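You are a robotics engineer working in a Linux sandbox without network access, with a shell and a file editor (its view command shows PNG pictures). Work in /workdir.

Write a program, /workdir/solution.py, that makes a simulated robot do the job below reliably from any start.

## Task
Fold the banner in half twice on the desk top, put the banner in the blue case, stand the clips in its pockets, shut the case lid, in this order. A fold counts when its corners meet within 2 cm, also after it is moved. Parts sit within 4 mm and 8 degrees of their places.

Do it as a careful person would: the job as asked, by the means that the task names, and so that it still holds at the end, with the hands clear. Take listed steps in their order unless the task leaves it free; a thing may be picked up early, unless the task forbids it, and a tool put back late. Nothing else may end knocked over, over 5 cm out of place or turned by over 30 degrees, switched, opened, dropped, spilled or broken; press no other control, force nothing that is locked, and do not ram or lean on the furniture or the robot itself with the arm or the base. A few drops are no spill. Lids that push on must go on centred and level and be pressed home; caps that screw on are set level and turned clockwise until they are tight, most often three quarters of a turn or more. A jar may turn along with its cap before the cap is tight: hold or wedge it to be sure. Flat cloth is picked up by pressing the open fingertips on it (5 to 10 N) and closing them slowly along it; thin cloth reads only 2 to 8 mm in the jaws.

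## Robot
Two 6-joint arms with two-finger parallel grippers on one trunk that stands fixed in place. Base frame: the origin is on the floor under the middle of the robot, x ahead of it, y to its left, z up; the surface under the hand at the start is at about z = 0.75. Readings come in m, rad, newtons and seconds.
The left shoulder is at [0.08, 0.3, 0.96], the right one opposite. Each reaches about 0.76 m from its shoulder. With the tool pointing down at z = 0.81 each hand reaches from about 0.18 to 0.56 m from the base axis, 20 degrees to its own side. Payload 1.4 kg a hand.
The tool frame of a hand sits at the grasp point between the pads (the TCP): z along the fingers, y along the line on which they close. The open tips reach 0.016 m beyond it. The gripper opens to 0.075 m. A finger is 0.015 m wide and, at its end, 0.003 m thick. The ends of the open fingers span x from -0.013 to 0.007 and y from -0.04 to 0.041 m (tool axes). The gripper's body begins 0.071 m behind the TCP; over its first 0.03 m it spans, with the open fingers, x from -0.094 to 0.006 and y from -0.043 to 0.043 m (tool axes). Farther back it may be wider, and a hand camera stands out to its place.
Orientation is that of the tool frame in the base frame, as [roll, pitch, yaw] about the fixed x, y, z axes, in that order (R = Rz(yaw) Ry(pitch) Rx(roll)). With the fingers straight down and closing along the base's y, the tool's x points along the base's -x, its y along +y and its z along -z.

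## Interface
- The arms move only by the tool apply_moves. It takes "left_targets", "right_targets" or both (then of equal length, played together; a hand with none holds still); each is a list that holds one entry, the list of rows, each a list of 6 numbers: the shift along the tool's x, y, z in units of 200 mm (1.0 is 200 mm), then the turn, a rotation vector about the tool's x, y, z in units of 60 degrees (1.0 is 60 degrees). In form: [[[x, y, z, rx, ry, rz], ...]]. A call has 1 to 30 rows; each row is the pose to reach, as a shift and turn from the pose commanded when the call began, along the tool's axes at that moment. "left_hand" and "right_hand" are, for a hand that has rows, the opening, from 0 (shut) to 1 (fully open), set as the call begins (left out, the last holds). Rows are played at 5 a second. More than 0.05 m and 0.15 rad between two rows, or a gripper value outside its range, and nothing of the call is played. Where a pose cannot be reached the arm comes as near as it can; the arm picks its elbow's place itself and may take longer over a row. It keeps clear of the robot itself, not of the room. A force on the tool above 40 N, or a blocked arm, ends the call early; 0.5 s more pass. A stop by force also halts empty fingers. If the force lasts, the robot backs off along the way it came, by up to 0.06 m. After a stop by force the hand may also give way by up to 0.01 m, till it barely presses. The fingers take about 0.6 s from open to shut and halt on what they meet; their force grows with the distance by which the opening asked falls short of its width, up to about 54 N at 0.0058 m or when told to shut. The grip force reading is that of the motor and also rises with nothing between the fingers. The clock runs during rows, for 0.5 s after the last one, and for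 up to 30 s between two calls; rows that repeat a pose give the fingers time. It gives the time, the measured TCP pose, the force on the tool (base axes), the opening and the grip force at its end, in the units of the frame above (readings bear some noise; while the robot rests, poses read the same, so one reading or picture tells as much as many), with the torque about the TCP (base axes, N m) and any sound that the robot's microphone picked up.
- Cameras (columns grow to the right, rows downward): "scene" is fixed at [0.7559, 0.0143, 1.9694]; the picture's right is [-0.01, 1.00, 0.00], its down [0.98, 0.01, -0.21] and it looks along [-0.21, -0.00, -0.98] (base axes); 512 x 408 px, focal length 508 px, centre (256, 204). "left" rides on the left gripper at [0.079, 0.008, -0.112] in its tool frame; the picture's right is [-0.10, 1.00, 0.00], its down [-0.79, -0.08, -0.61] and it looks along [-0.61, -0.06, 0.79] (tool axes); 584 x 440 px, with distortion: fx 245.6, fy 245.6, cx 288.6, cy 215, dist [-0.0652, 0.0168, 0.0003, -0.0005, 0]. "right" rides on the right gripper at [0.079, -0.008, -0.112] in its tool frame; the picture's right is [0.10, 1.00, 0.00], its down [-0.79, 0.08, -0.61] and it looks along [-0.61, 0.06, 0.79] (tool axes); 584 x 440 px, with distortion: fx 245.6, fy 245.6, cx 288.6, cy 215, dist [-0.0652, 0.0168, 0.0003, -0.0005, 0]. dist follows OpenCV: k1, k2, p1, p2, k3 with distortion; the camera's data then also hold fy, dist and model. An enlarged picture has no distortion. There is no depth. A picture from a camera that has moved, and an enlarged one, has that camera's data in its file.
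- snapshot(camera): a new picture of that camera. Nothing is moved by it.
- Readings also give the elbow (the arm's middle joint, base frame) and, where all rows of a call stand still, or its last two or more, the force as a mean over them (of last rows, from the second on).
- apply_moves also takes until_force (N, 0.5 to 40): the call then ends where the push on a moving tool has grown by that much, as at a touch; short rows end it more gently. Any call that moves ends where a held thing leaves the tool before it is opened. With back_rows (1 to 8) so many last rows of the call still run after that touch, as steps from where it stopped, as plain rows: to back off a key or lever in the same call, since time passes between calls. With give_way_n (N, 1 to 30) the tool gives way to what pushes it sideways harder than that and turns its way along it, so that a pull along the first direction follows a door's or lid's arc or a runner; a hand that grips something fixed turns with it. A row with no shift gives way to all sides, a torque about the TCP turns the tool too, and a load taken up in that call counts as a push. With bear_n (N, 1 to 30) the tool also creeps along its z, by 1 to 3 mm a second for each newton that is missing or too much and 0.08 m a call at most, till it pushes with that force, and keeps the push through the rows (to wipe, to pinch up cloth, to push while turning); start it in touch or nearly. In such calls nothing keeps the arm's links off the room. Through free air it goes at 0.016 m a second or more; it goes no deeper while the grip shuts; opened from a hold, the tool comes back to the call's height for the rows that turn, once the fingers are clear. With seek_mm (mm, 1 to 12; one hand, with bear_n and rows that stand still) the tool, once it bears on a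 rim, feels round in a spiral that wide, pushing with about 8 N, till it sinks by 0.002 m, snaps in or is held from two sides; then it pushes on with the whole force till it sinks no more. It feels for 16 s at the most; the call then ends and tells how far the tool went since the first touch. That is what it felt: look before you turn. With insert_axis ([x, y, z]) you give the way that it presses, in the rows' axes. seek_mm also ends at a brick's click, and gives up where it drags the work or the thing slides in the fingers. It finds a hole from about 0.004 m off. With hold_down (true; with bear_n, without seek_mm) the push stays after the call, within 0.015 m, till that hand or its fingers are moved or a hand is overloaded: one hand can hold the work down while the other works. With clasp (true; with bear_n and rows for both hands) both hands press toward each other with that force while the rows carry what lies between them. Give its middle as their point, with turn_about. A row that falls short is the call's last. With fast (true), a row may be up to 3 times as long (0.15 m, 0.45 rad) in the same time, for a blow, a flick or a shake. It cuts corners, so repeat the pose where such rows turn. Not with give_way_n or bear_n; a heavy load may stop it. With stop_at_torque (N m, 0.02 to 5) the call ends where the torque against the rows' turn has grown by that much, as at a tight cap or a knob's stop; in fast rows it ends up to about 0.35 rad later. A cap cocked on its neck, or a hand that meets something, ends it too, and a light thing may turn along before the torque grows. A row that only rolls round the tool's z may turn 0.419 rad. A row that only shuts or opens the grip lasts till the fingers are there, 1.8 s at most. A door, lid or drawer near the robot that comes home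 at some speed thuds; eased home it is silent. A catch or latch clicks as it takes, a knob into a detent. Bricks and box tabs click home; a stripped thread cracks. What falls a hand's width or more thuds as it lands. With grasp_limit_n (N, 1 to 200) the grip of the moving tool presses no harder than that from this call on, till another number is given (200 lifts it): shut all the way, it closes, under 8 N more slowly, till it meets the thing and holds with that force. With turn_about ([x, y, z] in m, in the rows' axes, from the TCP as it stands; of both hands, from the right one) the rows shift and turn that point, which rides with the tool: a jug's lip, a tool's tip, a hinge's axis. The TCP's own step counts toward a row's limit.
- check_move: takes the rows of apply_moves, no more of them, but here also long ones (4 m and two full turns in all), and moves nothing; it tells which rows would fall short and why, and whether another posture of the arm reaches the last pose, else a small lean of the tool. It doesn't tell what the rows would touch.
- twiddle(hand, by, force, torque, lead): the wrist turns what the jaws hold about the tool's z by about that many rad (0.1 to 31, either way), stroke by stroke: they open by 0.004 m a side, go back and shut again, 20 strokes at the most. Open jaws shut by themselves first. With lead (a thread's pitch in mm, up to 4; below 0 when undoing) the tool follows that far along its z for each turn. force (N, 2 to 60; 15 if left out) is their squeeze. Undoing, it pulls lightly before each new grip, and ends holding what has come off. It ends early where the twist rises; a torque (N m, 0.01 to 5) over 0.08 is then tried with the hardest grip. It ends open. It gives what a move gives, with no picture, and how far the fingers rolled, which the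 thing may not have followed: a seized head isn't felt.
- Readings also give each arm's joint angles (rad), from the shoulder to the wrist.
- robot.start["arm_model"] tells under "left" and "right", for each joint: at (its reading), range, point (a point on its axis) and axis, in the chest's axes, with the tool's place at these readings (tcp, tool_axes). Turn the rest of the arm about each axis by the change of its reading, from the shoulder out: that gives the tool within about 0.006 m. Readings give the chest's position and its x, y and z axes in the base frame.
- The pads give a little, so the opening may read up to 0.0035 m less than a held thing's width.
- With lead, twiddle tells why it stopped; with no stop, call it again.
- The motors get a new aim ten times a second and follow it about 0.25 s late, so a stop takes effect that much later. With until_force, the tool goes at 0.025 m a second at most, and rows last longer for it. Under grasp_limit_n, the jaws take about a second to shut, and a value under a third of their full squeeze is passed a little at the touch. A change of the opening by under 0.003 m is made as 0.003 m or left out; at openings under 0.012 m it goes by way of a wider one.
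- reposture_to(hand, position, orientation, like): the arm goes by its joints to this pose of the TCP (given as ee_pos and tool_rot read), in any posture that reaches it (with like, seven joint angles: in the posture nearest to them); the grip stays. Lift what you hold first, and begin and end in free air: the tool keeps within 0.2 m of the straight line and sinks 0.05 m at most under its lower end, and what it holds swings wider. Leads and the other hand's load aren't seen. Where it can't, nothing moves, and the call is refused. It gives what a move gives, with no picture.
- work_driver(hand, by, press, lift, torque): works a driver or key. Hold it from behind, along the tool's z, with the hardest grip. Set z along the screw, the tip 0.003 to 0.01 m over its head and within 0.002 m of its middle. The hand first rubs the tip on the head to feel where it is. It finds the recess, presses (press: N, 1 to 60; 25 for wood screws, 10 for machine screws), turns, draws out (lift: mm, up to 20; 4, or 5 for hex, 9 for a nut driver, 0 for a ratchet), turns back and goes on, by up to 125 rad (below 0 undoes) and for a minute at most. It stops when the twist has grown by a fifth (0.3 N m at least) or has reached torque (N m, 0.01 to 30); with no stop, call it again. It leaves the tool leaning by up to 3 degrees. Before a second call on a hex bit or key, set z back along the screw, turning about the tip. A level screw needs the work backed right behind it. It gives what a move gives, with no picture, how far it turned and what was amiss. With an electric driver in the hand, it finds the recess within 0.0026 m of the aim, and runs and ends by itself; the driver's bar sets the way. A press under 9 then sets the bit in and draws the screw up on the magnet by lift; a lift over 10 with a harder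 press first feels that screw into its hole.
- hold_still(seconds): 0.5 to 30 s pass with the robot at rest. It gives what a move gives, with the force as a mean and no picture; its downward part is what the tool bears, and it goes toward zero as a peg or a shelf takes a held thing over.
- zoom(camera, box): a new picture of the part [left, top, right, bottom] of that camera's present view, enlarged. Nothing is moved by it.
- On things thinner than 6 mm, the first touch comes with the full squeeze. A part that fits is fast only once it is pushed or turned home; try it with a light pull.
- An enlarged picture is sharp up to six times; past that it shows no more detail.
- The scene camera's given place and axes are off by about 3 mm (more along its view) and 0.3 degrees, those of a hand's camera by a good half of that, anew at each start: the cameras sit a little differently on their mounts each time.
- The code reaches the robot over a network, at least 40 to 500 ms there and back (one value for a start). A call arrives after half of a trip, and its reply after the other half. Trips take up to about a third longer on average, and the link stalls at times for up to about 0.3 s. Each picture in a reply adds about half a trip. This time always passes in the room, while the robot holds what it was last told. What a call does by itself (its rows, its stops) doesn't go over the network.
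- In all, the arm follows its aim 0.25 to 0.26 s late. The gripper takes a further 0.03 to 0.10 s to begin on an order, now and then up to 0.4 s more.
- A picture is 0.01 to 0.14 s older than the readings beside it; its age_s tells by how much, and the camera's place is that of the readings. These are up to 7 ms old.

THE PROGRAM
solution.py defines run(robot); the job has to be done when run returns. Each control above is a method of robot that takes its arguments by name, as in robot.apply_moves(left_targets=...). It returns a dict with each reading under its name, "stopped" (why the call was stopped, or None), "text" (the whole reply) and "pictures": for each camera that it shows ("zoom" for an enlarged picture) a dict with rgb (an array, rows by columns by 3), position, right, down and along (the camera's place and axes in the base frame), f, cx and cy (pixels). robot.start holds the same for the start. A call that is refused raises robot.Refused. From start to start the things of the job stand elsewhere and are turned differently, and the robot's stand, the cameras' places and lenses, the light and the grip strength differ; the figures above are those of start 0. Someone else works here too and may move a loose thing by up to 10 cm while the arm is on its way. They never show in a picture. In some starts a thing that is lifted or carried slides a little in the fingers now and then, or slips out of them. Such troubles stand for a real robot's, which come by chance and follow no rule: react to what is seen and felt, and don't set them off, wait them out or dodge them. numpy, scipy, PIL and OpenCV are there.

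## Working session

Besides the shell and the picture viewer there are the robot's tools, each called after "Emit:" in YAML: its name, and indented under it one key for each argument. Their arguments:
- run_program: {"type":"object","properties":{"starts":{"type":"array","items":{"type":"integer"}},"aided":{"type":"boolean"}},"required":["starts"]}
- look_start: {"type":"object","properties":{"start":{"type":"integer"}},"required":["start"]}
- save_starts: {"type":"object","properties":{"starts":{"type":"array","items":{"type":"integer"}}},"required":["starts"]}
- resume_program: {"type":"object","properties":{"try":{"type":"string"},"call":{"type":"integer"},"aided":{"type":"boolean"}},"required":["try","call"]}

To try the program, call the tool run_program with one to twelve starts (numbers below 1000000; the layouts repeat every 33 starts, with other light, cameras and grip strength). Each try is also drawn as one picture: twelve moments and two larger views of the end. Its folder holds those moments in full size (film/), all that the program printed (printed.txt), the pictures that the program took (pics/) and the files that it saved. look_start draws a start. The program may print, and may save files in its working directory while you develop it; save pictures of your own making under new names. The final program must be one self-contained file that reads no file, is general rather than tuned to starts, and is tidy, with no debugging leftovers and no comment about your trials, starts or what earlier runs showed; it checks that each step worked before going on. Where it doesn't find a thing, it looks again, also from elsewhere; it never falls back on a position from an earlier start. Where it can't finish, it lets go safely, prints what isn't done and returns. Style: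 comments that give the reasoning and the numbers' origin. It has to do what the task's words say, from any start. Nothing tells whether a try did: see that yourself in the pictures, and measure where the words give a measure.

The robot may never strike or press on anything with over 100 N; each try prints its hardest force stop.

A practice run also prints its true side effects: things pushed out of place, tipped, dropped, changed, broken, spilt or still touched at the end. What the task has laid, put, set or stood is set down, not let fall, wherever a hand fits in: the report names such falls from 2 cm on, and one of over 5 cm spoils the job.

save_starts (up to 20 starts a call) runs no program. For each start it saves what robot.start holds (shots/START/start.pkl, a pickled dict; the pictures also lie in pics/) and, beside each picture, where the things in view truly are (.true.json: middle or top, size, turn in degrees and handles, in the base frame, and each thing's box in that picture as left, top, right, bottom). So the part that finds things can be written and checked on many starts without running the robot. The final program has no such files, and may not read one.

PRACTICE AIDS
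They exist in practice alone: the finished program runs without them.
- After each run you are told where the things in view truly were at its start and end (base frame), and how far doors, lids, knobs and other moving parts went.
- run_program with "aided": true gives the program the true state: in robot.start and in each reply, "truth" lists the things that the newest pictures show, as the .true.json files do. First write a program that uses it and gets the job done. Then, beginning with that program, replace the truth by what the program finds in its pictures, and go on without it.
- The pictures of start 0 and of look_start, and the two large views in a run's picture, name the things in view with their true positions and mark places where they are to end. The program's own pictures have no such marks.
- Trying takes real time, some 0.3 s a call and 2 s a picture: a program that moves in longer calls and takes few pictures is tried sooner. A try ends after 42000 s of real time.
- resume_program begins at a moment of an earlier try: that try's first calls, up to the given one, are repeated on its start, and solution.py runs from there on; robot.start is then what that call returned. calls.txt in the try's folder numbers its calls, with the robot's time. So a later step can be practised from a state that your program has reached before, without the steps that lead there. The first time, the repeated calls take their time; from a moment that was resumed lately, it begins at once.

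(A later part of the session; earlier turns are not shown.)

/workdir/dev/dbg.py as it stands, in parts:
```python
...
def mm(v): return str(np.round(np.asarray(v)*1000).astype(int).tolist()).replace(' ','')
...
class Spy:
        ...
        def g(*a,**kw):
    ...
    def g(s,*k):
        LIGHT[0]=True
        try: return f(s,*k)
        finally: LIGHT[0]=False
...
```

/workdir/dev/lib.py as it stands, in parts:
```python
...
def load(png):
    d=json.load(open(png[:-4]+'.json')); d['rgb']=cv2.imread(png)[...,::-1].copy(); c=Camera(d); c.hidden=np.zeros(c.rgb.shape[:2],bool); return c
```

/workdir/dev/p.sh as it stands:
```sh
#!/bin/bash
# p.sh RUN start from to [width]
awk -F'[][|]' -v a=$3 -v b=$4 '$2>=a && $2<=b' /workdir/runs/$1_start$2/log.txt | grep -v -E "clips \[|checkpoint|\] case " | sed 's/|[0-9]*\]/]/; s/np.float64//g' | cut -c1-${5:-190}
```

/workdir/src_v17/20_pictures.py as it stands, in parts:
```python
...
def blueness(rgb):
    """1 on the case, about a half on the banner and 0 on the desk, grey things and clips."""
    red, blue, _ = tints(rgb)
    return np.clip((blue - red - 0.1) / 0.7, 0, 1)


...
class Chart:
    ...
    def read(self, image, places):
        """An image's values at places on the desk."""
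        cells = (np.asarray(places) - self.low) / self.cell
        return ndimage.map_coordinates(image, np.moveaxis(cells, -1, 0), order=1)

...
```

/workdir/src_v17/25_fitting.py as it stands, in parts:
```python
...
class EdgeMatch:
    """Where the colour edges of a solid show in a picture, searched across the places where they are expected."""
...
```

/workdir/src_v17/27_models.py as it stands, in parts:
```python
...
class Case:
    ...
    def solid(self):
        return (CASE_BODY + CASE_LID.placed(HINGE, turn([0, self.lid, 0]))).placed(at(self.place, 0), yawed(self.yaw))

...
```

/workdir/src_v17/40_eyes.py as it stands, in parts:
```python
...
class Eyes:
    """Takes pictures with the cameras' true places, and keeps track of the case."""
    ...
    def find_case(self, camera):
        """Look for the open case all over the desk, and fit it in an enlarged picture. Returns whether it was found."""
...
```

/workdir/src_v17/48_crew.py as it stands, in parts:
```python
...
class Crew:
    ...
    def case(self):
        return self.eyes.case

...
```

View /workdir/v/a.png

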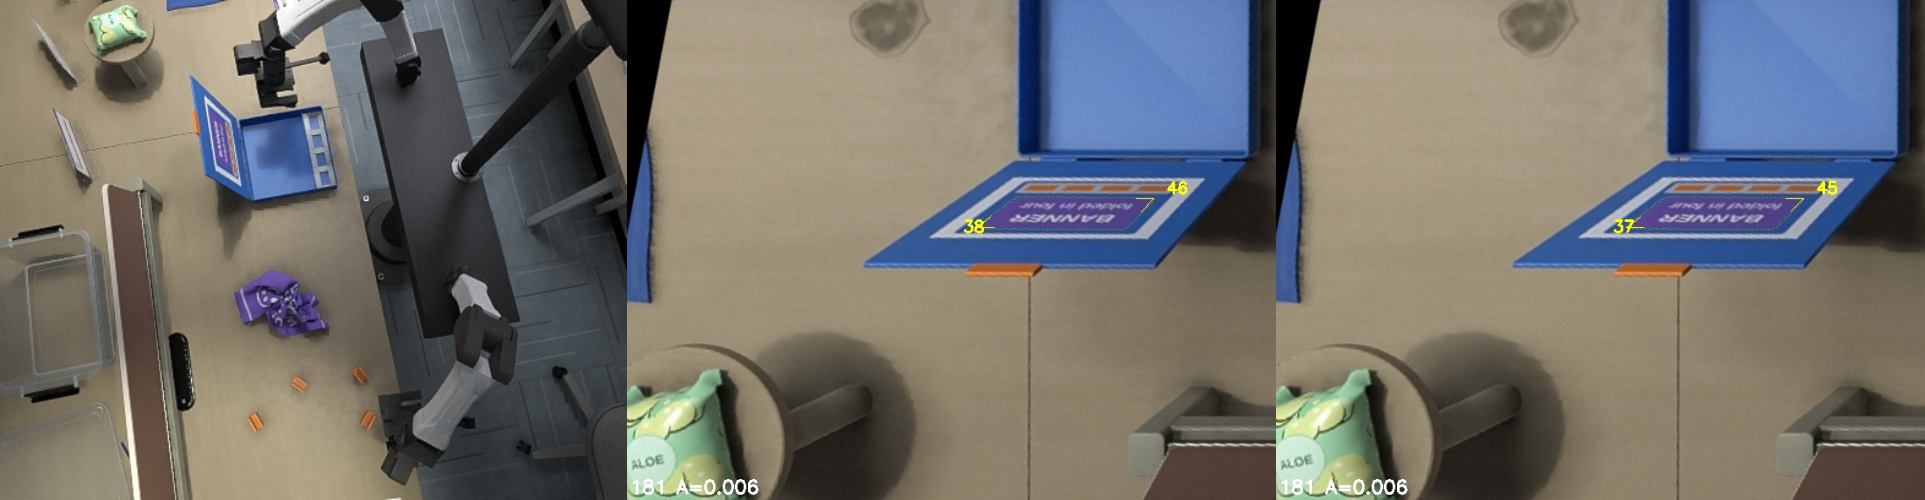

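```bash
cd /workdir; cat src/40_eyes.py; cat src/27_models.py; cat src/90_run.py; grep -h "\] case " runs/05[134]_start*/log.txt | awk '{print $NF}' | sort -n | uniq -c | head -60 | tr '\n' ';'; for d in runs/05[134]_start*; do grep -m1 "\] case " $d/log.txt | awk '{printf "%s ", $NF}'; done
```

```text
# ---------------------------------------------------------------------------------------------
# Looking
# ---------------------------------------------------------------------------------------------

# Drawn back and aside, the hands hide least of the desk from the scene camera.
PARKED = {hand: (np.array([0.16, 0.5 * SIDE[hand], 1.0]), tool(0.9 * SIDE[hand])) for hand in HANDS}


class Eyes:
    """Takes pictures with the cameras' true places, and keeps track of the case."""

    def __init__(self, robot, arms):
        self.robot, self.arms = robot, arms
        self.overview = Camera(robot.start["pictures"]["scene"])
        self.scene_error = np.zeros(6)
        self.mount_error = {hand: np.zeros(6) for hand in HANDS}
        self.case = self.first_case = None

    def scene(self, points=None):
        """A picture of the scene camera, enlarged to just hold the given points."""
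        if points is None:
            camera = Camera(self.robot.snapshot(camera="scene")["pictures"]["scene"])
        else:
            pixels, size = self.overview.pixels(points), np.array(self.overview.rgb.shape[1::-1])
            low = np.clip(np.floor(pixels.min(0)) - 3, 0, size - 20)
            high = np.clip(np.ceil(pixels.max(0)) + 4, low + 20, size)
            camera = Camera(self.robot.zoom(camera="scene", box=[int(v) for v in (*low, *high)])["pictures"]["zoom"])
        camera = camera.moved(self.scene_error, self.overview.position)
        camera.hidden = self._behind_arms(camera, HANDS)
        return camera

    def from_hand(self, hand):
        arms = self.arms
        camera = Camera(self.robot.snapshot(camera=hand)["pictures"][hand])
        (read_at, read_axes), (point, axes) = arms.reading(hand), arms.pose(hand)
        camera = camera.moved(np.append(point - read_at, turn_between(read_axes, axes)), read_at)
        camera = camera.moved((self.mount_error[hand].reshape(2, 3) @ axes.T).ravel(), point)
        # The outline of fingers and gripper, traced in a picture and taken back into the tool's axes.
        mask = np.zeros(camera.rgb.shape[:2], np.uint8)
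        finger = np.array([[0.007, 0, 0.017], [0.007, 0.004, 0.017], [-0.005, 0.016, -0.015], [-0.028, 0.06, -0.038],
                           [-0.045, 0.05, -0.055], [-0.045, 0, -0.04]]) + [0, arms.gap(hand) / 2, 0]
        body = np.array([[x, y, z] for x, z in ((-0.03, -0.038), (-0.06, -0.13)) for y in (-0.075, 0.075)])
        for part in (finger, finger * [1, -1, 1], body):
            fill_hull(mask, camera.pixels(point + part @ axes.T))
        camera.hidden = cv2.dilate(mask, disc(3)) > 0
        return camera

    def _behind_arms(self, camera, hands):
        """The pixels that the arms may hide, from generous boxes round their links."""
        mask = np.zeros(camera.rgb.shape[:2], np.uint8)
        cube = box_corners([-1] * 3, [1] * 3)
        for hand in hands:
            point, axes = self.arms.pose(hand)
            links = [np.append(ARM_ROOT[hand], SHOULDER_Z), np.array(self.arms.state[hand + "_elbow"]),
                     point - axes @ (WRIST_TO_TCP + [0, 0, WRIST_LINK]), point - axes @ (WRIST_TO_TCP - [0, 0, 0.05])]
            for start, end, girth in zip(links, links[1:], (0.04, 0.04, 0.05)):
                fill_hull(mask, camera.pixels(np.vstack([start + girth * cube, end + girth * cube])))
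            half = self.arms.gap(hand) / 2
            fingers = np.vstack([box_corners([-0.013, -half - 0.004, 0], [0.007, half + 0.004, TIP]),
                                 box_corners([-0.085, -0.06, -0.11], [0.006, 0.06, -0.06])])
            for part in (fingers, box_corners([0, -0.03, -0.16], [0.105, 0.03, -0.09])):
                fill_hull(mask, camera.pixels(point + part @ axes.T))
        return mask > 0

    def find_case(self, camera):
        """Look for the open case all over the desk, and fit it in an enlarged picture. Returns whether it was found."""
        colour = blueness(camera.rgb)
        chart = Chart([0.1, -0.9], [0.8, 0.5], FRAME_TOP, 0.005)
        seen = camera.sample(np.where(camera.hidden, 0, colour - 0.5).astype(np.float32), chart.points)
        # From above it is a blue square with a grey frame round four pockets, and bare desk before and beside it.
        offsets = np.stack(np.meshgrid(*[np.arange(-0.22, 0.221, 0.005)] * 2, indexing="ij"), -1)
        yaws, scores = np.radians(np.arange(-36, 37, 6)), []
        for yaw in yaws:
            x, y = np.moveaxis(offsets @ yawed(yaw)[:2, :2], -1, 0)
            out = np.maximum(abs(x), abs(y)) - CASE_HALF
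            pocket = (abs(x - POCKET_X) < POCKET_HALF[0]) & (np.abs(y[..., None] - POCKET_YS).min(-1) < POCKET_HALF[1])
            pattern = np.select([(out > 0.02) & (out < 0.05) & (x < 0), out > 0, pocket, x < DIVIDER_X[0]], [-1, 0, 2, -2], 1)
            scores.append(cv2.filter2D(seen, -1, pattern.astype(np.float32), borderType=cv2.BORDER_CONSTANT))
        score, yaw = np.max(scores, 0), yaws[np.argmax(scores, 0)]
        peaks = np.argwhere(score == ndimage.maximum_filter(score, 9))
        peaks = sorted(map(tuple, peaks), key=lambda peak: -score[peak])[:6]
        # Other blue things look much the same at this coarse scale; the edges tell them apart.
        fits = [self._fit_case(camera, Case(*chart.points[peak][:2], yaw[peak]), (8, 5, 3)) for peak in peaks]
        if not self.check_case(max(fits, key=lambda fit: fit[1])[0]):
            return False
        self.first_case = self.first_case or self.case
        return True

    def check_case(self, *guesses):
        """Fit the case, which is light and may have been pushed, in an enlarged picture. Returns whether it fits."""
        camera = self.scene(guesses[0].point(box_corners([-0.18, -0.17, 0], [0.2, 0.17, 0.1])))
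        camera.hidden |= covered(camera.rgb)
        case, match = max((self._fit_case(camera, guess, (12, 6, 3)) for guess in guesses), key=lambda fit: fit[1])
        log('case', mm(case.place), np.degrees([case.yaw, case.lid]).round(1), round(match, 2))
        if match > 0.5:
            self.case = case
        return match > 0.5

    @staticmethod
    def _fit_case(camera, guess, reaches):
        numbers, _, match = fit_edges(lambda v: (Case(*v).solid(), camera), [*guess.place, guess.yaw, guess.lid],
                                      [0.03, 0.03, 0.2, 0.05], blueness(camera.rgb), reaches, camera.hidden)
        return Case(*numbers), match

    def register(self, camera, pivot, spread, reaches):
        """How a camera has to be shifted and turned to see the case where it stands."""
        solid = self.case.solid()
        return fit_edges(lambda change: (solid, camera.moved(change, pivot)), np.zeros(6), spread,
                         blueness(camera.rgb), reaches, camera.hidden)

    def case_from(self, hand, camera):
        """The case's origin and axes as they are to a hand, from its picture; None if the case isn't made out."""
        point, camera = self.arms.pose(hand)[0], copy(camera)
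        camera.hidden = camera.hidden | covered(camera.rgb)
        change, _, match = self.register(camera, point, [0.006] * 3 + [0.02] * 3, (14, 8, 4, 3))
        log('  case from hand', mm(change[:3]), np.degrees(change[3:]).round(1), round(match, 2))
        # The hand truly is elsewhere by that change, so to the hand the case seems off the other way.
        back = turn(-change[3:])
        origin = point + back @ (at(self.case.place, 0) - point - change[:3])
        return (origin, back @ yawed(self.case.yaw)) if match > 0.45 else None

    def desk(self, low, high):
        """An enlarged picture of a part of the desk."""
        return self.without_lid(self.scene(box_corners(at(low, 0), at(high, 0.03))))

    def without_lid(self, camera):
        """The picture with the lid masked, whose purple label and orange tab are like banner and clips."""
        mask = camera.hidden.astype(np.uint8)
        for length, half in ((LID_LENGTH, CASE_HALF), (TAB_END + 0.015, TAB_HALF + 0.015)):
            spots = product(np.linspace(0, length, 7), np.linspace(-half, half, 7), (-0.005, 0.005))
            points = np.array([self.case.on_lid(*spot) for spot in spots])
            in_view = (points - camera.position) @ camera.axes[:, 2] > 0.35 * np.linalg.norm(points - camera.position, axis=1)
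            if in_view.any():
                fill_hull(mask, camera.pixels(points[in_view]))
        camera.hidden = mask > 0
        return camera

    def banner(self, camera=None):
        """The banner as it lies on the desk to the left of the case."""
        low, high = self.first_case.place + [-0.21, 0.1], self.first_case.place + [0.36, 0.84]
        return BannerView(camera or self.desk(low, high), low, high)

    def banner_near(self, hand, place, height, reach=0.13):
        """The banner round a place, as that hand's camera shows it."""
        view = BannerView(self.without_lid(self.from_hand(hand)), place - reach, place + reach, height)
        dbg_near(view, hand)
        return view

    def clips(self, camera=None):
        """The clips on the desk to the left of the case."""
        low, high = self.first_case.place + [-0.2, 0.14], self.first_case.place + [0.42, 0.95]
        camera = camera or self.desk(low, high)
        clips = [clip for place, mask in orange_patches(camera) if ((low < place) & (place < high)).all() for clip in fit_clips(camera, mask)]
        log('clips', [(mm(c.place), round(np.degrees(c.yaw)), round(c.match, 2)) for c in clips])
        return [clip for clip in clips if clip.match > 0.25]

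    def clips_at_case(self, served):
        """The pockets in which a clip is seated, and the other clips in the case and before it.

        For the pockets that have been given a clip, served tells whether the hand's camera showed it seated.
        That is the closer look, and the only one where the parked arm is in the scene camera's way.
        """
        case = self.case
        camera = self.desk(*np.sort(case.point([[-0.18, -0.16, 0], [0.1, 0.16, 0]])[:, :2], 0))
        due = {pocket: Clip(*case.point([POCKET_X, pocket, 0])[:2], case.yaw + np.pi / 2, CASE_FLOOR) for pocket in POCKET_YS}
        veiled = [pocket for pocket in served if camera.sample(camera.hidden.astype(np.uint8), due[pocket].corners()[None]).any()]
        filled, astray = [pocket for pocket in veiled if served[pocket]], [due[pocket] for pocket in veiled if not served[pocket]]
        for place, mask in orange_patches(camera):
            pocket = min(POCKET_YS, key=lambda pocket: norm(place - due[pocket].place))
            at_pocket = norm(place - due[pocket].place) < 0.025
            if at_pocket and pocket in veiled:
                continue
            if at_pocket and (seated_in(camera, at(case.place, 0), yawed(case.yaw), pocket) or served.get(pocket)):
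                filled.append(pocket)
            elif abs(case.local(at(place, 0))[1]) < 0.14:
                astray.append(fit_clip(camera, mask, CASE_FLOOR))
        log('clips at case', filled, 'veiled', veiled, [(mm(self.case.local(at(c.place, 0))[:2] - [POCKET_X, 0]), round(np.degrees(c.yaw)), round(c.match, 2)) for c in astray])
        return filled, astray
# ---------------------------------------------------------------------------------------------
# The case and the clips
# ---------------------------------------------------------------------------------------------

# The case's own frame lies on the desk under its middle, with x toward the hinge.
# The sizes were measured by fitting these boxes to pictures from many sides.
CASE_HALF, CASE_INSIDE, CASE_RIM, CASE_FLOOR = 0.1277, 0.125, 0.044, 0.004
FRAME_TOP, DIVIDER_X = 0.015, (-0.0675, -0.0625)
BAY_X = (DIVIDER_X[1] + CASE_INSIDE) / 2  # the middle of the banner's part of the case
POCKET_X, POCKET_YS, POCKET_HALF = -0.0962, (-0.09, -0.03, 0.03, 0.09), (0.0137, 0.0212)
HINGE = np.array([0.131, 0.0, 0.046])
LID_OPEN, LID_LENGTH = np.radians(105), 0.258
TAB_END, TAB_HALF = 0.28, 0.03
CLIP_HALF, CLIP_HEIGHT, CLIP_WALL = (0.02, 0.0125), 0.03, 0.004


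def case_body():
    """Floor, divider, walls, rounded corners and the grey frame. The pockets' edges show at the frame's top."""
    outer, inner, end, foot = CASE_HALF, CASE_INSIDE, 0.122, 0.004
    boxes = [([-inner, -inner, 0.003], [inner, inner, CASE_FLOOR], 1),
             ([DIVIDER_X[0], -inner, foot], [DIVIDER_X[1], inner, FRAME_TOP + 0.002], 1)]
    for near, far in ((-outer, -inner), (inner, outer)):
        boxes += [([near, -end, foot], [far, end, CASE_RIM], 1), ([-end, near, foot], [end, far, CASE_RIM], 1)]
    for x, y in product((-0.124, 0.124), repeat=2):
        boxes.append(([x - 0.0022, y - 0.0022, foot], [x + 0.0022, y + 0.0022, CASE_RIM], 1))
    front, back = POCKET_X - POCKET_HALF[0], POCKET_X + POCKET_HALF[0]
    for near, far in ((-inner, front), (back, DIVIDER_X[0])):
        boxes.append(([near, -inner, CASE_FLOOR], [far, inner, FRAME_TOP], 0))
    cuts = [-inner] + [y + side * POCKET_HALF[1] for y in POCKET_YS for side in (-1, 1)] + [inner]
    boxes += [([front, cuts[k], CASE_FLOOR], [back, cuts[k + 1], FRAME_TOP], k % 2) for k in range(len(cuts) - 1)]
    return Solid.of(boxes, 0.007)


CASE_BODY = case_body()
# The lid as it lies when shut, seen from the hinge.
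CASE_LID = Solid.of([([-LID_LENGTH, -0.1272, -0.002], [-0.001, 0.1272, 0.002], 1)], 0.007)


class Case:
    """Where the case stands and how far its lid is open."""

    def __init__(self, x, y, yaw, lid=LID_OPEN):
        self.place, self.yaw, self.lid = np.array([x, y]), yaw, lid

    def point(self, local):
        return at(self.place, 0) + np.asarray(local) @ yawed(self.yaw).T

    def local(self, points):
        return (np.asarray(points) - at(self.place, 0)) @ yawed(self.yaw)

    def solid(self):
        return (CASE_BODY + CASE_LID.placed(HINGE, turn([0, self.lid, 0]))).placed(at(self.place, 0), yawed(self.yaw))

    def on_lid(self, radius, y=0.0, above=0.0):
        """The point of the lid this far from the hinge."""
        return self.point(HINGE + turn([0, self.lid, 0]) @ [-radius, y, above])

    def clearance(self, hand, pose, walls=True):
        """How far the arm stays from the lid, and from the case's body."""
        middles, radii = arm_spheres(hand, pose)
        local = self.local(middles)
        from_hinge = (local - HINGE) @ turn([0, self.lid, 0])
        beyond = [np.abs(from_hinge + [TAB_END / 2, 0, 0]) - [TAB_END / 2, CASE_HALF, 0.004]]
        if walls:
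            beyond.append(np.abs(local) - [CASE_HALF, CASE_HALF, CASE_RIM])
        return float((np.linalg.norm(np.maximum(beyond, 0), axis=-1) - radii).min())


# A clip is a channel that is open upward and at its ends; its frame lies under its middle, x along it.
CLIP = Solid.of([([-CLIP_HALF[0], near, 0], [CLIP_HALF[0], far, top], 1) for near, far, top in (
    (-CLIP_HALF[1], CLIP_WALL - CLIP_HALF[1], CLIP_HEIGHT), (CLIP_HALF[1] - CLIP_WALL, CLIP_HALF[1], CLIP_HEIGHT),
    (CLIP_WALL - CLIP_HALF[1], CLIP_HALF[1] - CLIP_WALL, CLIP_WALL))], 0.003)
# ---------------------------------------------------------------------------------------------
# The job
# ---------------------------------------------------------------------------------------------


def get_ready(crew):
    """Clear the scene camera's view, find the case, and learn from it how far off arms and cameras are."""
    arms = crew.arms
    arms.follow({hand: [raised(arms.aim[hand], 0.04), PARKED[hand]] for hand in HANDS}, 0.4)
    crew.locate_case()
    calibrate(crew.eyes)


def run(robot):
    arms = Arms(robot)
    eyes = Eyes(robot, arms)
    cloth, clips, lid = Stower(arms, eyes), ClipHands(arms, eyes), LidHand(arms, eyes)
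    steps = [("find the case", lambda: get_ready(cloth)),
             ("fold the banner twice and put it in the case", lambda: cloth.pack(clips.clear_lane)),
             ("stand the clips in the pockets", clips.stand_clips),
             ("shut the lid", lid.shut_lid)]
    for number, (_, step) in enumerate(steps):
        try:
            step()
        except (Trouble, robot.Refused) as trouble:
            print(f"Stopped, as {trouble}. Not done: " + "; ".join(name for name, _ in steps[number:]) + ".")
            with suppress(Trouble, robot.Refused):
                if eyes.case:
                    cloth.let_go()
            return
    print("The banner is folded and in the case, the clips stand in the pockets, and the lid is shut.")
      3 0.0;      1 0.11;      1 0.15;      1 0.16;      1 0.61;      1 0.65;      3 0.72;      2 0.73;      2 0.74;      2 0.75;      1 0.76;      1 0.77;      1 0.78;      7 0.79;      4 0.8;      4 0.81;      6 0.82;      9 0.83;     10 0.84;      9 0.85;      7 0.86;     11 0.87;     11 0.88;      7 0.89;      7 0.9;     17 0.91;     10 0.92;      6 0.93;      4 0.94;      5 0.95;      6 0.96;     10 0.97;      7 0.98;      6 0.99;0.91 0.94 0.83 0.93 0.82 0.84 0.89 0.82 0.88 0.97 0.98 0.61 0.94 0.91 0.91 0.97 0.88 0.8 0.83 0.94 0.93 0.92 0.72 0.8 0.88 0.86 0.9 0.75 0.88 0.86 0.65 0.91 0.88 0.75 0.92 0.72 
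```

```bash
cd /workdir; cat dev/lib.py; sed -n 60,132p src/25_fitting.py; ls runs/054_start147/pics | head -5; cat runs/054_start147/pics/000_scene.json; cat src/20_pictures.py | sed -n 1,109p
```

```text
import glob,json,pickle,os,sys
exec(''.join(open(f).read() for f in sorted(glob.glob('/workdir/src/*.py')))+open('/workdir/dev/dbg.py').read())
np.set_printoptions(precision=4,suppress=True,linewidth=200)
def log(*x): print(*x)
def load(png):
    d=json.load(open(png[:-4]+'.json')); d['rgb']=cv2.imread(png)[...,::-1].copy(); c=Camera(d); c.hidden=np.zeros(c.rgb.shape[:2],bool); return c

def look_up(image, pixels):
    pixels = pixels.astype(np.float32)
    return cv2.remap(image, pixels[..., 0], pixels[..., 1], cv2.INTER_CUBIC, borderMode=cv2.BORDER_REPLICATE)


class EdgeMatch:
    """Where the colour edges of a solid show in a picture, searched across the places where they are expected."""

    def __init__(self, solid, camera, colour, reach, hidden=None):
        points, directions = solid.edges()
        pixels = camera.pixels(points)
        normals = camera.pixels(points + 1e-3 * directions) - pixels
        normals = normals[:, ::-1] * [-1, 1] / (np.linalg.norm(normals, axis=1, keepdims=True) + 1e-9)
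        inside = ((pixels > 3) & (pixels < np.array(colour.shape[::-1]) - 4)).all(1)
        inside &= (points - camera.position) @ camera.axes[:, 2] > 0.03
        if hidden is not None:
            inside &= look_up(hidden.astype(np.float32), pixels[None])[0] < 0.5
        index = np.flatnonzero(inside)
        index = index[solid.trace(camera.position, points[index] - camera.position)[1] > 0.998]
        self.index, self.expected = index[:0], 0
        if len(index) == 0:
            return
        sides = [solid.trace(camera.position, camera.rays(pixels[index] + step * normals[index]))[0] for step in (0.2, -0.2)]
        rise = sides[0] - sides[1]
        index, normals = index[rise != 0], (normals[index] * rise[:, None])[rise != 0]
        self.expected = len(index)
        if len(index) == 0:
            return
        # Of the steps toward the thing's colour, the nearest clear one is taken.
        steps = np.arange(-reach - 1.5, reach + 1.6, 0.5)
        profile = look_up(colour, pixels[index, None] + steps[None, :, None] * normals[:, None])
        gain, steps = profile[:, 6:] - profile[:, :-6], steps[3:-3]
        best = (gain * (1 - 0.5 * np.abs(steps) / reach)).argmax(1)
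        spots = pixels[index] + steps[best, None] * normals
        # Blur mixes the two sides' colours linearly, so their shares give the edge to a fraction of a pixel.
        steps = np.arange(-2.5, 2.6, 0.5)
        mix = look_up(camera.rgb.astype(np.float32), spots[:, None] + steps[None, :, None] * normals[:, None])
        contrast = mix[:, -1] - mix[:, 0]
        share = np.einsum("nsc,nc->ns", mix - mix[:, :1], contrast) / ((contrast**2).sum(1, keepdims=True) + 1)
        spots += (2.5 - 0.5 * (np.clip(share, 0, 1).sum(1) - 0.5))[:, None] * normals
        clear = gain[np.arange(len(best)), best] > 0.35
        if hidden is not None:
            clear &= look_up(hidden.astype(np.float32), spots[None])[0] < 0.5
        self.index, self.spots, self.normals = index[clear], spots[clear], normals[clear]

    def misfit(self, points, camera):
        if len(self.index) == 0:
            return np.zeros(0)
        return ((camera.pixels(points[self.index]) - self.spots) * self.normals).sum(1)


def fit_edges(build, guess, spread, colour, reaches, hidden=None):
    """Adjust numbers till the (solid, camera) pair that build makes of them fits the edges in the picture.

    spread tells how far off each guess may be. Returns the numbers, their covariance,
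    and the share of the expected edges that were found in their place.
    """
    guess, spread = np.array(guess, float), np.array(spread, float)
    change = np.zeros(len(guess))

    def misfit(change):
        solid, camera = build(guess + change * spread)
        return match.misfit(solid.edges()[0], camera)

    for reach in reaches:
        match = EdgeMatch(*build(guess + change * spread), colour, reach, hidden)
        best = least_squares(lambda c: np.append(misfit(c), 0.5 * c), change, bounds=(-5, 5),
                             loss="cauchy", f_scale=max(0.5, reach / 5), max_nfev=10)
        change = best.x
    # Neighbouring edge points err alike, so each counts as if it were off by two pixels.
    covariance = np.linalg.inv(best.jac.T @ best.jac / 2**2 + np.eye(len(guess))) * np.outer(spread, spread)
    return guess + change * spread, covariance, (np.abs(misfit(change)) < 1.5).sum() / max(match.expected, 12)
000_left.json
000_left.png
000_right.json
000_right.png
000_scene.json
{"position": [0.4511, 0.3479, 1.9923], "right": [-0.9822, 0.1877, 0.0], "down": [0.1848, 0.9669, -0.1758], "along": [-0.033, -0.1727, -0.9844], "f": 351.6, "cx": 256.0, "cy": 204.0, "age_s": 0.073}# ---------------------------------------------------------------------------------------------
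# Pictures
# ---------------------------------------------------------------------------------------------


class Camera:
    """A picture together with the place that it was taken from."""

    def __init__(self, picture):
        self.rgb = np.asarray(picture["rgb"])
        self.position = np.array(picture["position"], float)
        self.axes = np.array([picture["right"], picture["down"], picture["along"]], float).T
        self.focal = np.array([picture["f"], picture.get("fy", picture["f"])], float)
        # The given centre counts from the picture's corner, the pixel indices from a pixel's middle.
        self.centre = np.array([picture["cx"], picture["cy"]], float) - 0.5
        self.lens = np.array(picture.get("dist", np.zeros(5)), float)

    def moved(self, change, pivot):
        """This camera shifted by change[:3] and turned about the pivot by change[3:]."""
        camera, spin = copy(self), turn(change[3:])
        camera.position, camera.axes = pivot + spin @ (self.position - pivot) + change[:3], spin @ self.axes
        return camera

    def pixels(self, points):
        local = (np.asarray(points) - self.position) @ self.axes
        depth = np.maximum(local[..., 2], 1e-3)
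        x, y = np.clip(local[..., 0] / depth, -3, 3), np.clip(local[..., 1] / depth, -3, 3)
        k1, k2, p1, p2, k3 = self.lens
        r2 = x * x + y * y
        radial = 1 + r2 * (k1 + r2 * (k2 + r2 * k3))
        bent = np.stack([x * radial + 2 * p1 * x * y + p2 * (r2 + 2 * x * x),
                         y * radial + p1 * (r2 + 2 * y * y) + 2 * p2 * x * y], -1)
        return bent * self.focal + self.centre

    def rays(self, pixels):
        flat = ((np.asarray(pixels, float) - self.centre) / self.focal).reshape(-1, 1, 2)
        straight = cv2.undistortPoints(flat, np.eye(3), self.lens).reshape(-1, 2)
        return np.column_stack([straight, np.ones(len(straight))]) @ self.axes.T

    def on_plane(self, pixels, height):
        rays = self.rays(pixels)
        reach = (DESK_Z + height - self.position[2]) / np.minimum(rays[:, 2], -1e-3)
        return (self.position + rays * reach[:, None])[:, :2]

    def sample(self, image, points, outside=0):
        """The values of an image of this camera where the points (an array of rows and columns) show."""
        where = self.pixels(points).astype(np.float32)
        return cv2.remap(image, where[..., 0], where[..., 1], cv2.INTER_LINEAR, borderValue=(outside,) * 4)


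def tints(rgb):
    """Logarithmic red-to-green and blue-to-green ratios, which shadows leave alone, and the brightness."""
    logs = np.log(cv2.GaussianBlur(rgb.astype(np.float32), (0, 0), 0.6) + 6)
    return logs[..., 0] - logs[..., 1], logs[..., 2] - logs[..., 1], logs.mean(-1)


def purpleness(rgb):
    """About 0.55 on the banner's ground, 0.15 on its print and near 0 on desk, robot, case and clips."""
    red, blue, _ = tints(rgb)
    return np.where(blue > -0.05, 0.55 * blue + 0.83 * red, np.minimum(0.55 * blue + 0.83 * red, 0)).astype(np.float32)


def blueness(rgb):
    """1 on the case, about a half on the banner and 0 on the desk, grey things and clips."""
    red, blue, _ = tints(rgb)
    return np.clip((blue - red - 0.1) / 0.7, 0, 1)


def orangeness(rgb):
    """1 on the clips and 0 on the desk, whose red tints were measured as over 0.4 and under 0.19; 0 on the banner."""
    red, blue, _ = tints(rgb)
    return np.clip((red - 0.14) / 0.3, 0, 1) * np.clip((0.05 - blue) / 0.25, 0, 1)


def disc(radius):
    return cv2.getStructuringElement(cv2.MORPH_ELLIPSE, (2 * radius + 1, 2 * radius + 1))


def covered(rgb):
    """The pixels of banner and clips, and those next to them."""
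    return cv2.dilate(((purpleness(rgb) > 0.3) | (orangeness(rgb) > 0.5)).astype(np.uint8), disc(3)) > 0


def fill_hull(mask, pixels):
    cv2.fillConvexPoly(mask, cv2.convexHull(np.clip(pixels, -4000, 4000).round().astype(np.int32)), 1)


def box_corners(low, high):
    return np.array(list(product(*zip(low, high))))


class Chart:
    """A level rectangle over the desk as a grid of cells: rows run along x, columns along y."""

    def __init__(self, low, high, height=0.0, cell=0.001):
        self.low, self.cell = np.array(low, float), cell
        x, y = (np.arange(low[k], high[k], cell) for k in (0, 1))
        self.points = np.stack([*np.meshgrid(x, y, indexing="ij"), np.full((len(x), len(y)), DESK_Z + height)], -1)

    def read(self, image, places):
        """An image's values at places on the desk."""
        cells = (np.asarray(places) - self.low) / self.cell
        return ndimage.map_coordinates(image, np.moveaxis(cells, -1, 0), order=1)

    def outline(self, mask):
        """The longest outline in a mask, counterclockwise on the desk."""
        contours, _ = cv2.findContours(mask.astype(np.uint8), cv2.RETR_EXTERNAL, cv2.CHAIN_APPROX_NONE)
        line = self.low + max(contours, key=len)[:, 0, ::-1] * self.cell
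        return line if cv2.contourArea(line.astype(np.float32), True) > 0 else line[::-1]
```

```bash
cd /workdir; ls shots | wc -l; ls runs/*/pics/000_scene.png | wc -l; ls runs/054_start147/pics/ | wc -l; cat > dev/fc.py <<'E'
exec(open('/workdir/dev/lib.py').read())
import multiprocessing as mp
def one(f):
    cam=load(f); out=[]
    class E(Eyes):
        def __init__(s): s.case=s.first_case=None
        def check_case(s,*g): s.case=g[0]; return True
    e=E(); fits=[]
    orig=Eyes._fit_case
    def spy(camera,guess,reaches):
        r=orig(camera,guess,reaches); m=EdgeMatch(r[0].solid(),camera,blueness(camera.rgb),3,camera.hidden); fits.append((mm(r[0].place),round(r[1],2),m.expected)); return r
    e._fit_case=spy; e.find_case(cam)
    fits.sort(key=lambda x:-x[1])
    return f.split('/')[-3], mm(e.case.place), fits[:3]
fs=sorted(glob.glob('/workdir/runs/05[1-4]*/pics/000_scene.png'))+sorted(glob.glob('/workdir/shots/*/pics/000_scene.png'))
with mp.Pool(2) as p:
    for r in p.imap(one,fs): print(*r)
E
time python3 dev/fc.py 2>&1 | cut -c1-150
```

```text
34
36
500
051_start66 [440,-317] [('[440,-317]', np.float64(0.56), 528), ('[481,-315]', np.float64(0.21), 533), ('[795,-510]', np.float64(0.0), 548)]
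051_start68 [382,-268] [('[382,-268]', np.float64(0.82), 519), ('[340,-268]', np.float64(0.32), 517), ('[512,-917]', np.float64(0.09), 468)]
051_start70 [485,-462] [('[485,-462]', np.float64(0.83), 633), ('[528,-461]', np.float64(0.34), 630), ('[811,-327]', np.float64(0.04), 595)]
051_start73 [441,-318] [('[441,-318]', np.float64(0.78), 615), ('[441,-259]', np.float64(0.4), 616), ('[513,-321]', np.float64(0.16), 526)]
051_start76 [484,-265] [('[484,-265]', np.float64(0.62), 518), ('[510,-770]', np.float64(0.0), 167), ('[375,-830]', np.float64(0.0), 164)]
051_start79 [429,-118] [('[429,-118]', np.float64(0.84), 595), ('[590,-811]', np.float64(0.54), 72), ('[387,-118]', np.float64(0.28), 639)]
051_start81 [445,-160] [('[445,-160]', np.float64(0.75), 600), ('[402,-160]', np.float64(0.26), 600), ('[565,-812]', np.float64(0.09), 208)]
051_start82 [436,-517] [('[436,-517]', np.float64(0.91), 593), ('[479,-518]', np.float64(0.47), 588), ('[399,-515]', np.float64(0.33), 599)]
051_start86 [432,-208] [('[432,-208]', np.float64(0.78), 681), ('[563,-840]', np.float64(0.07), 223), ('[634,-793]', np.float64(0.07), 277)]
051_start88 [489,-211] [('[489,-211]', np.float64(0.79), 487), ('[446,-215]', np.float64(0.24), 484), ('[795,-555]', np.float64(0.0), 248)]
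051_start90 [380,-161] [('[380,-161]', np.float64(0.95), 525), ('[338,-160]', np.float64(0.35), 523), ('[525,-811]', np.float64(0.07), 500)]
051_start93 [441,-206] [('[441,-206]', np.float64(0.59), 581), ('[556,-850]', np.float64(0.11), 220), ('[736,115]', np.float64(0.02), 591)]
053_start101 [388,-267] [('[388,-267]', np.float64(0.86), 521), ('[388,-207]', np.float64(0.47), 523), ('[346,-267]', np.float64(0.31), 519)]
053_start102 [435,-320] [('[435,-320]', np.float64(0.72), 590), ('[393,-320]', np.float64(0.32), 590), ('[470,-319]', np.float64(0.29), 593)]
053_start103 [488,-470] [('[488,-470]', np.float64(0.69), 640), ('[530,-471]', np.float64(0.33), 600), ('[788,-536]', np.float64(0.11), 534)]
053_start105 [431,-266] [('[431,-266]', np.float64(0.71), 531), ('[431,-206]', np.float64(0.45), 538), ('[464,-247]', np.float64(0.13), 544)]
053_start108 [438,-320] [('[438,-320]', np.float64(0.77), 614), ('[499,-327]', np.float64(0.18), 469), ('[548,-368]', np.float64(0.12), 463)]
053_start111 [390,-269] [('[390,-269]', np.float64(0.86), 537), ('[508,-906]', np.float64(0.08), 372), ('[484,160]', np.float64(0.07), 582)]
053_start112 [434,-119] [('[434,-119]', np.float64(0.86), 652), ('[391,-119]', np.float64(0.35), 535), ('[795,495]', np.float64(0.0), 525)]
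053_start115 [436,-513] [('[436,-513]', np.float64(0.82), 680), ('[478,-515]', np.float64(0.42), 607), ('[526,-128]', np.float64(0.07), 644)]
053_start119 [441,-214] [('[441,-214]', np.float64(0.68), 581), ('[442,-155]', np.float64(0.42), 581), ('[795,120]', np.float64(0.0), 603)]
053_start121 [489,-215] [('[489,-215]', np.float64(0.8), 582), ('[447,-216]', np.float64(0.29), 583), ('[756,-470]', np.float64(0.13), 494)]
053_start123 [389,-161] [('[389,-161]', np.float64(0.75), 514), ('[360,-161]', np.float64(0.29), 513), ('[540,-806]', np.float64(0.08), 462)]
053_start99 [428,-317] [('[428,-317]', np.float64(0.74), 596), ('[366,-317]', np.float64(0.25), 591), ('[389,-317]', np.float64(0.21), 596)]
054_start134 [380,-261] [('[380,-261]', np.float64(0.68), 602), ('[423,-266]', np.float64(0.24), 598), ('[338,-262]', np.float64(0.2), 601)]
054_start135 [434,-308] [('[434,-308]', np.float64(0.59), 651), ('[476,-309]', np.float64(0.33), 690), ('[434,-254]', np.float64(0.29), 604)]
054_start138 [436,-266] [('[436,-266]', np.float64(0.83), 516), ('[436,-208]', np.float64(0.47), 518), ('[394,-266]', np.float64(0.31), 510)]
054_start139 [436,-313] [('[436,-313]', np.float64(0.85), 447), ('[436,-254]', np.float64(0.46), 451), ('[392,-312]', np.float64(0.38), 449)]
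054_start142 [481,-263] [('[481,-263]', np.float64(0.67), 597), ('[697,-396]', np.float64(0.15), 516), ('[510,-765]', np.float64(0.0), 134)]
054_start145 [431,-110] [('[431,-110]', np.float64(0.86), 629), ('[390,-109]', np.float64(0.42), 533), ('[549,-743]', np.float64(0.08), 242)]
054_start147 [595,-854] [('[595,-854]', np.float64(1.0), 30), ('[432,-165]', np.float64(0.77), 600), ('[780,194]', np.float64(0.03), 640)]
054_start148 [433,-514] [('[433,-514]', np.float64(0.83), 642), ('[471,-515]', np.float64(0.44), 623), ('[799,-569]', np.float64(0.21), 535)]
054_start149 [439,-516] [('[439,-516]', np.float64(0.74), 642), ('[480,-517]', np.float64(0.43), 649), ('[780,-590]', np.float64(0.14), 598)]
054_start156 [378,-159] [('[378,-159]', np.float64(0.9), 535), ('[336,-159]', np.float64(0.33), 527), ('[513,-848]', np.float64(0.19), 512)]
054_start157 [396,-263] [('[396,-263]', np.float64(0.84), 539), ('[354,-263]', np.float64(0.32), 533), ('[514,-912]', np.float64(0.13), 227)]
054_start158 [443,-216] [('[443,-216]', np.float64(0.69), 639), ('[400,-224]', np.float64(0.24), 529), ('[500,-775]', np.float64(0.0), 183)]
0 [438,-320] [('[438,-320]', np.float64(0.6), 488), ('[480,-317]', np.float64(0.1), 481), ('[795,-395]', np.float64(0.0), 501)]
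1 [432,-310] [('[432,-310]', np.float64(0.61), 480), ('[392,-311]', np.float64(0.24), 478), ('[790,-615]', np.float64(0.0), 247)]
10 [484,-259] [('[484,-259]', np.float64(0.67), 596), ('[442,-261]', np.float64(0.21), 600), ('[790,-551]', np.float64(0.09), 530)]
11 [391,-263] [('[391,-263]', np.float64(0.74), 597), ('[349,-267]', np.float64(0.23), 536), ('[795,350]', np.float64(0.0), 333)]
12 [385,-272] [('[385,-272]', np.float64(0.78), 599), ('[795,-30]', np.float64(0.0), 612), ('[795,-25]', np.float64(0.0), 612)]
13 [427,-116] [('[427,-116]', np.float64(0.71), 647), ('[469,-117]', np.float64(0.41), 609), ('[557,-809]', np.float64(0.21), 413)]
14 [435,-315] [('[435,-315]', np.float64(0.78), 597), ('[435,-256]', np.float64(0.44), 598), ('[397,-309]', np.float64(0.23), 638)]
15 [434,-158] [('[434,-158]', np.float64(0.79), 583), ('[563,-845]', np.float64(0.37), 61), ('[392,-158]', np.float64(0.28), 589)]
16 [432,-513] [('[432,-513]', np.float64(0.84), 609), ('[795,65]', np.float64(0.0), 488), ('[795,70]', np.float64(0.0), 482)]
17 [440,-513] [('[440,-513]', np.float64(0.72), 612), ('[483,-517]', np.float64(0.35), 653), ('[476,-73]', np.float64(0.03), 620)]
18 [433,-320] [('[433,-320]', np.float64(0.68), 477), ('[391,-320]', np.float64(0.23), 471), ('[560,85]', np.float64(0.06), 483)]
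19 [429,-322] [('[429,-322]', np.float64(0.59), 614), ('[429,-264]', np.float64(0.29), 613), ('[471,-321]', np.float64(0.25), 612)]
2 [388,-269] [('[388,-269]', np.float64(0.84), 584), ('[347,-269]', np.float64(0.31), 577), ('[795,150]', np.float64(0.0), 599)]
20 [435,-210] [('[435,-210]', np.float64(0.78), 605), ('[478,-209]', np.float64(0.39), 601), ('[817,-248]', np.float64(0.18), 463)]
21 [437,-314] [('[437,-314]', np.float64(0.6), 614), ('[437,-255]', np.float64(0.29), 616), ('[479,-314]', np.float64(0.29), 648)]
22 [484,-214] [('[484,-214]', np.float64(0.83), 522), ('[442,-214]', np.float64(0.29), 495), ('[636,-859]', np.float64(0.09), 363)]
23 [386,-267] [('[386,-267]', np.float64(0.73), 596), ('[344,-269]', np.float64(0.23), 605), ('[509,-948]', np.float64(0.17), 301)]
24 [385,-161] [('[385,-161]', np.float64(0.84), 533), ('[540,-807]', np.float64(0.07), 513), ('[795,-535]', np.float64(0.0), 487)]
25 [385,-262] [('[385,-262]', np.float64(0.67), 606), ('[377,-206]', np.float64(0.11), 690), ('[795,15]', np.float64(0.0), 358)]
26 [438,-219] [('[438,-219]', np.float64(0.63), 632), ('[569,-863]', np.float64(0.08), 440), ('[795,55]', np.float64(0.0), 636)]
27 [439,-213] [('[439,-213]', np.float64(0.79), 602), ('[396,-214]', np.float64(0.23), 602), ('[555,-867]', np.float64(0.09), 222)]
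28 [386,-270] [('[386,-270]', np.float64(0.84), 482), ('[387,-211]', np.float64(0.51), 485), ('[344,-273]', np.float64(0.26), 484)]
29 [481,-468] [('[481,-468]', np.float64(0.64), 613), ('[482,-518]', np.float64(0.42), 582), ('[525,-490]', np.float64(0.27), 557)]
3 [431,-319] [('[431,-319]', np.float64(0.57), 584), ('[473,-319]', np.float64(0.38), 584), ('[432,-375]', np.float64(0.3), 582)]
30 [437,-314] [('[437,-314]', np.float64(0.74), 596), ('[437,-255]', np.float64(0.4), 599), ('[396,-315]', np.float64(0.28), 597)]
31 [441,-318] [('[441,-318]', np.float64(0.61), 524), ('[478,-307]', np.float64(0.17), 463), ('[744,-943]', np.float64(0.11), 156)]
32 [388,-263] [('[388,-263]', np.float64(0.74), 602), ('[381,-207]', np.float64(0.13), 604), ('[673,-386]', np.float64(0.03), 565)]
4 [489,-468] [('[489,-468]', np.float64(0.76), 706), ('[795,270]', np.float64(0.0), 584), ('[795,275]', np.float64(0.0), 582)]
5 [486,-462] [('[486,-462]', np.float64(0.7), 639), ('[487,-522]', np.float64(0.46), 583), ('[529,-462]', np.float64(0.37), 638)]
6 [437,-270] [('[437,-270]', np.float64(0.76), 481), ('[396,-273]', np.float64(0.25), 481), ('[665,-639]', np.float64(0.08), 150)]
7 [438,-307] [('[438,-307]', np.float64(0.78), 582), ('[477,-353]', np.float64(0.19), 456), ('[430,-356]', np.float64(0.16), 459)]
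8 [436,-319] [('[436,-319]', np.float64(0.54), 616), ('[436,-260]', np.float64(0.3), 616), ('[605,-338]', np.float64(0.1), 579)]
82 [436,-517] [('[436,-517]', np.float64(0.91), 593), ('[479,-518]', np.float64(0.47), 588), ('[399,-515]', np.float64(0.33), 599)]
9 [440,-315] [('[440,-315]', np.float64(0.52), 636), ('[440,-257]', np.float64(0.31), 653), ('[647,-399]', np.float64(0.11), 606)]
real	0m30.446s
user	0m56.680s
sys	0m1.783s
```

```bash
cd /workdir; tail -28 runs/054_start156/calls.txt | cut -c1-200; dev/p.sh 054 156 700 885 200; python3 - <<'E'
import pickle
s=pickle.load(open('/workdir/shots/24/start.pkl','rb'))
print([ (j['range'],j['at']) for j in s['arm_model']['right']['joints']] if 'joints' in s['arm_model']['right'] else s['arm_model']['right'])
E
```

```text
543 881.1 s apply_moves
544 882.5 s apply_moves
545 883.4 s apply_moves
546 883.6 s zoom
547 885.4 s apply_moves
548 886.5 s apply_moves
549 891.4 s apply_moves
550 892.3 s apply_moves
551 893.2 s apply_moves
552 894.1 s apply_moves
553 895.0 s apply_moves
554 895.9 s apply_moves
555 896.8 s apply_moves
556 897.7 s apply_moves
557 898.6 s apply_moves
558 899.5 s apply_moves
559 900.5 s reposture_to
560 901.5 s apply_moves
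561 902.5 s apply_moves
562 903.4 s apply_moves
563 904.4 s apply_moves
564 905.3 s apply_moves
565 906.2 s apply_moves
566 907.1 s apply_moves
567 908.0 s apply_moves
568 908.9 s apply_moves
569 909.8 s apply_moves
570 910.7 s reposture_to
[700.8] pleat l [392,479] yaw 68 tilt 0.0 [60,36]  press -2,-1,0 shut -4,0,0 risen 0,0,2 nipped -0,1,2 gap 0.0026 
[700.8] pleat r [389,83] yaw 89 tilt 0.3 [60,36]  press 1,-1,4 shut -0,6,4 risen 0,-1,-3 nipped -0,-1,-3 gap 0.002 
[706.8] taut 385
[706.8]    taut ['[2,21,45,39]', '[42,45,22,4]']
[706.8] lane [265,318] 0.0 cost 3.3
[709.5] TEXT 440 right hand out of reach, approached as far as the arm can: row 7 (row 7: the arm can't take that pose from this posture; short by 0.024 m and 0.017 rad)
[715.5]    shaken [[-1,3,-1],[2,3,-23],[4,-37,-26],[-1,-38,-8]] [223,402,186,410]
[726.0] TEXT 447 left hand out of reach, approached as far as the arm can: row 3 (row 3: the arm can't take that pose from this posture; short by 0.017 m and 0.0 rad)
[735.9] sheet [313,360] -0.07 w 413 d [229,238,240,240,239] ext [240,415] corners [('7', 88), ('4', 94)] A 0.097
[735.9]   TRUE 1:[4,202,1] 2:[0,-204,1] 0:[172,188,13] 3:[180,-200,5]
[735.9] ROUND turn True front
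[754.1] pleat l [370,561] yaw 83 tilt 0.0 [60,36]  press 2,-0,2 shut 8,-0,1 risen 1,-1,1 nipped -1,-3,1 gap 0.0009 
[754.1] pleat r [341,150] yaw 84 tilt 0.3 [60,36]  press -3,-2,5 shut 2,-10,5 risen -0,-1,1 nipped 1,2,-4 gap 0.0 
[758.5] STOP row 1 (right hand): FORCE 40 N (the readings are from after the stop) ([0.3541, 0.1751, 0.7799], [-0.1, 0.2, 0.8], [1.02, 1.35, 0.0, 0.45, 1.06, 1.46, -0.47], 1, [0.0, 0.0, 0.0, 0.0, 0.0,
[760.3] pleat l [370,561] yaw 83 tilt 0.0 [60,36]  risen -0,1,-1 nipped 0,0,0 gap 0.0 
[760.3] pleat r [341,150] yaw 84 tilt 0.3 [60,36]  risen -1,-4,2 nipped 0,0,0 gap 0.0 
[767.4] sheet [304,358] -0.03 w 404 d [236,240,240,239,238] ext [242,415] corners [('5', 88), ('3', 95)] A 0.097
[767.4]   TRUE 1:[1,200,1] 2:[0,-201,1] 0:[185,188,14] 3:[178,-201,4]
[767.4] ROUND turn False front
[788.4] pleat l [351,558] yaw 89 tilt 0.0 [60,36]  press -2,0,2 shut -8,-0,1 risen 1,-0,0 nipped 1,1,0 gap 0.0 
[788.4] pleat r [341,153] yaw 85 tilt 0.3 [60,36]  press -5,-12,6 shut -3,-18,3 risen 5,10,-6 nipped 6,12,-8 gap 0.0015 
[793.0] pleat l [351,558] yaw 89 tilt 0.0 [60,36]  risen -1,-1,-1 nipped -1,-1,-1 gap 0.0 
[798.6] sheet [293,346] 0.02 w 403 d [238,240,240,237,231] ext [241,414] corners [('4', 91), ('8', 86)] A 0.095
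[798.6]   TRUE 1:[1,201,1] 2:[8,-205,1] 0:[190,192,15] 3:[170,-197,5]
[798.6] ROUND turn False front
[820.3] pleat l [331,550] yaw 93 tilt 0.0 [60,36]  press -1,-1,1 shut -3,-1,1 risen 1,1,0 nipped 2,3,2 gap 0.002 
[820.3] pleat r [339,148] yaw 96 tilt 0.3 [60,36]  press 1,1,4 shut -2,9,4 risen -1,-1,-3 nipped 2,2,2 gap 0.002 
[826.2] taut 384
[826.2]    taut ['[24,3,40,45]', '[46,41,2,22]']
[826.2] lane [265,318] 0.0 cost 4.7
[828.1] TEXT 515 right hand out of reach, approached as far as the arm can: row 3 (row 3: joint 4 at its end (1 is at the shoulder); short by 0.005 m and 0.0 rad)
[834.2]    shaken [[3,2,-25],[0,3,-3],[-1,-39,-5],[-1,-38,-25]] [221,413,195,404]
[841.9] TEXT 520 left hand out of reach, approached as far as the arm can: row 1 (row 1: the arm can't take that pose from this posture; short by 0.006 m and 0.0 rad)
[847.1] TIGHT ROUTE right [15,30,46,61,77,89,114,144,164,107,77,63,59,70,111,177,232,285,338,387,387,387]
[854.6] sheet [287,349] -0.07 w 414 d [261,252,241,236,237] ext [265,414] corners [('4', 91), ('3', 92)] A 0.099
[854.6]   TRUE 0:[4,204,9] 3:[0,-205,4] 1:[222,192,2] 2:[190,-205,2]
[854.6] plan ([('[449,538]', 82, 0), ('[422,135]', 74, 0.45)], '[350,228]') 5.0
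[881.1] pleat l [449,538] yaw 82 tilt 0.0 [60,36]  press -0,1,2 shut -3,2,1 risen 0,0,-0 nipped 2,1,1 gap 0.0 
[881.1] pleat r [422,135] yaw 74 tilt 0.5 [60,36]  press -1,-11,5 shut -3,-18,6 risen 5,10,-8 nipped 5,9,-5 gap 0.0019 
{'at': [-0.00489, 0.4688, 0.0, 1.63433, 1.04022, 1.56259, -0.0089], 'range': [[-2.58309, 3.01942], [-1.53589, 2.05949], [0.0, 0.0], [0.03491, 3.05433], [-1.53589, 1.53589], [0.03491, 3.10669], [-2.05949, 2.05949]], 'point': [[0.06, -0.3, -0.0409], [0.08, -0.3001, 0.0], [0.08, -0.3001, 0.0], [0.1993, -0.3007, 0.2355], [0.4408, -0.3018, 0.1629], [0.4802, -0.3021, 0.0888], [0.4406, -0.3016, 0.0536]], 'axis': [[0.0, 0.0, 1.0], [0.0049, 1.0, 0.0], [0.0, 0.0, 0.0], [0.0049, 1.0, 0.0], [0.0049, 1.0, 0.0], [-1.0, 0.0049, 0.0016], [-0.0016, 0.0083, -1.0]], 'slides': [False, False, False, False, False, False, False], 'tcp': [0.3964, -0.3007, -0.0773], 'tool_axes': [[-1.0, -0.0041, 0.0016], [-0.0041, 1.0, 0.0083], [-0.0016, 0.0083, -1.0]]}
```

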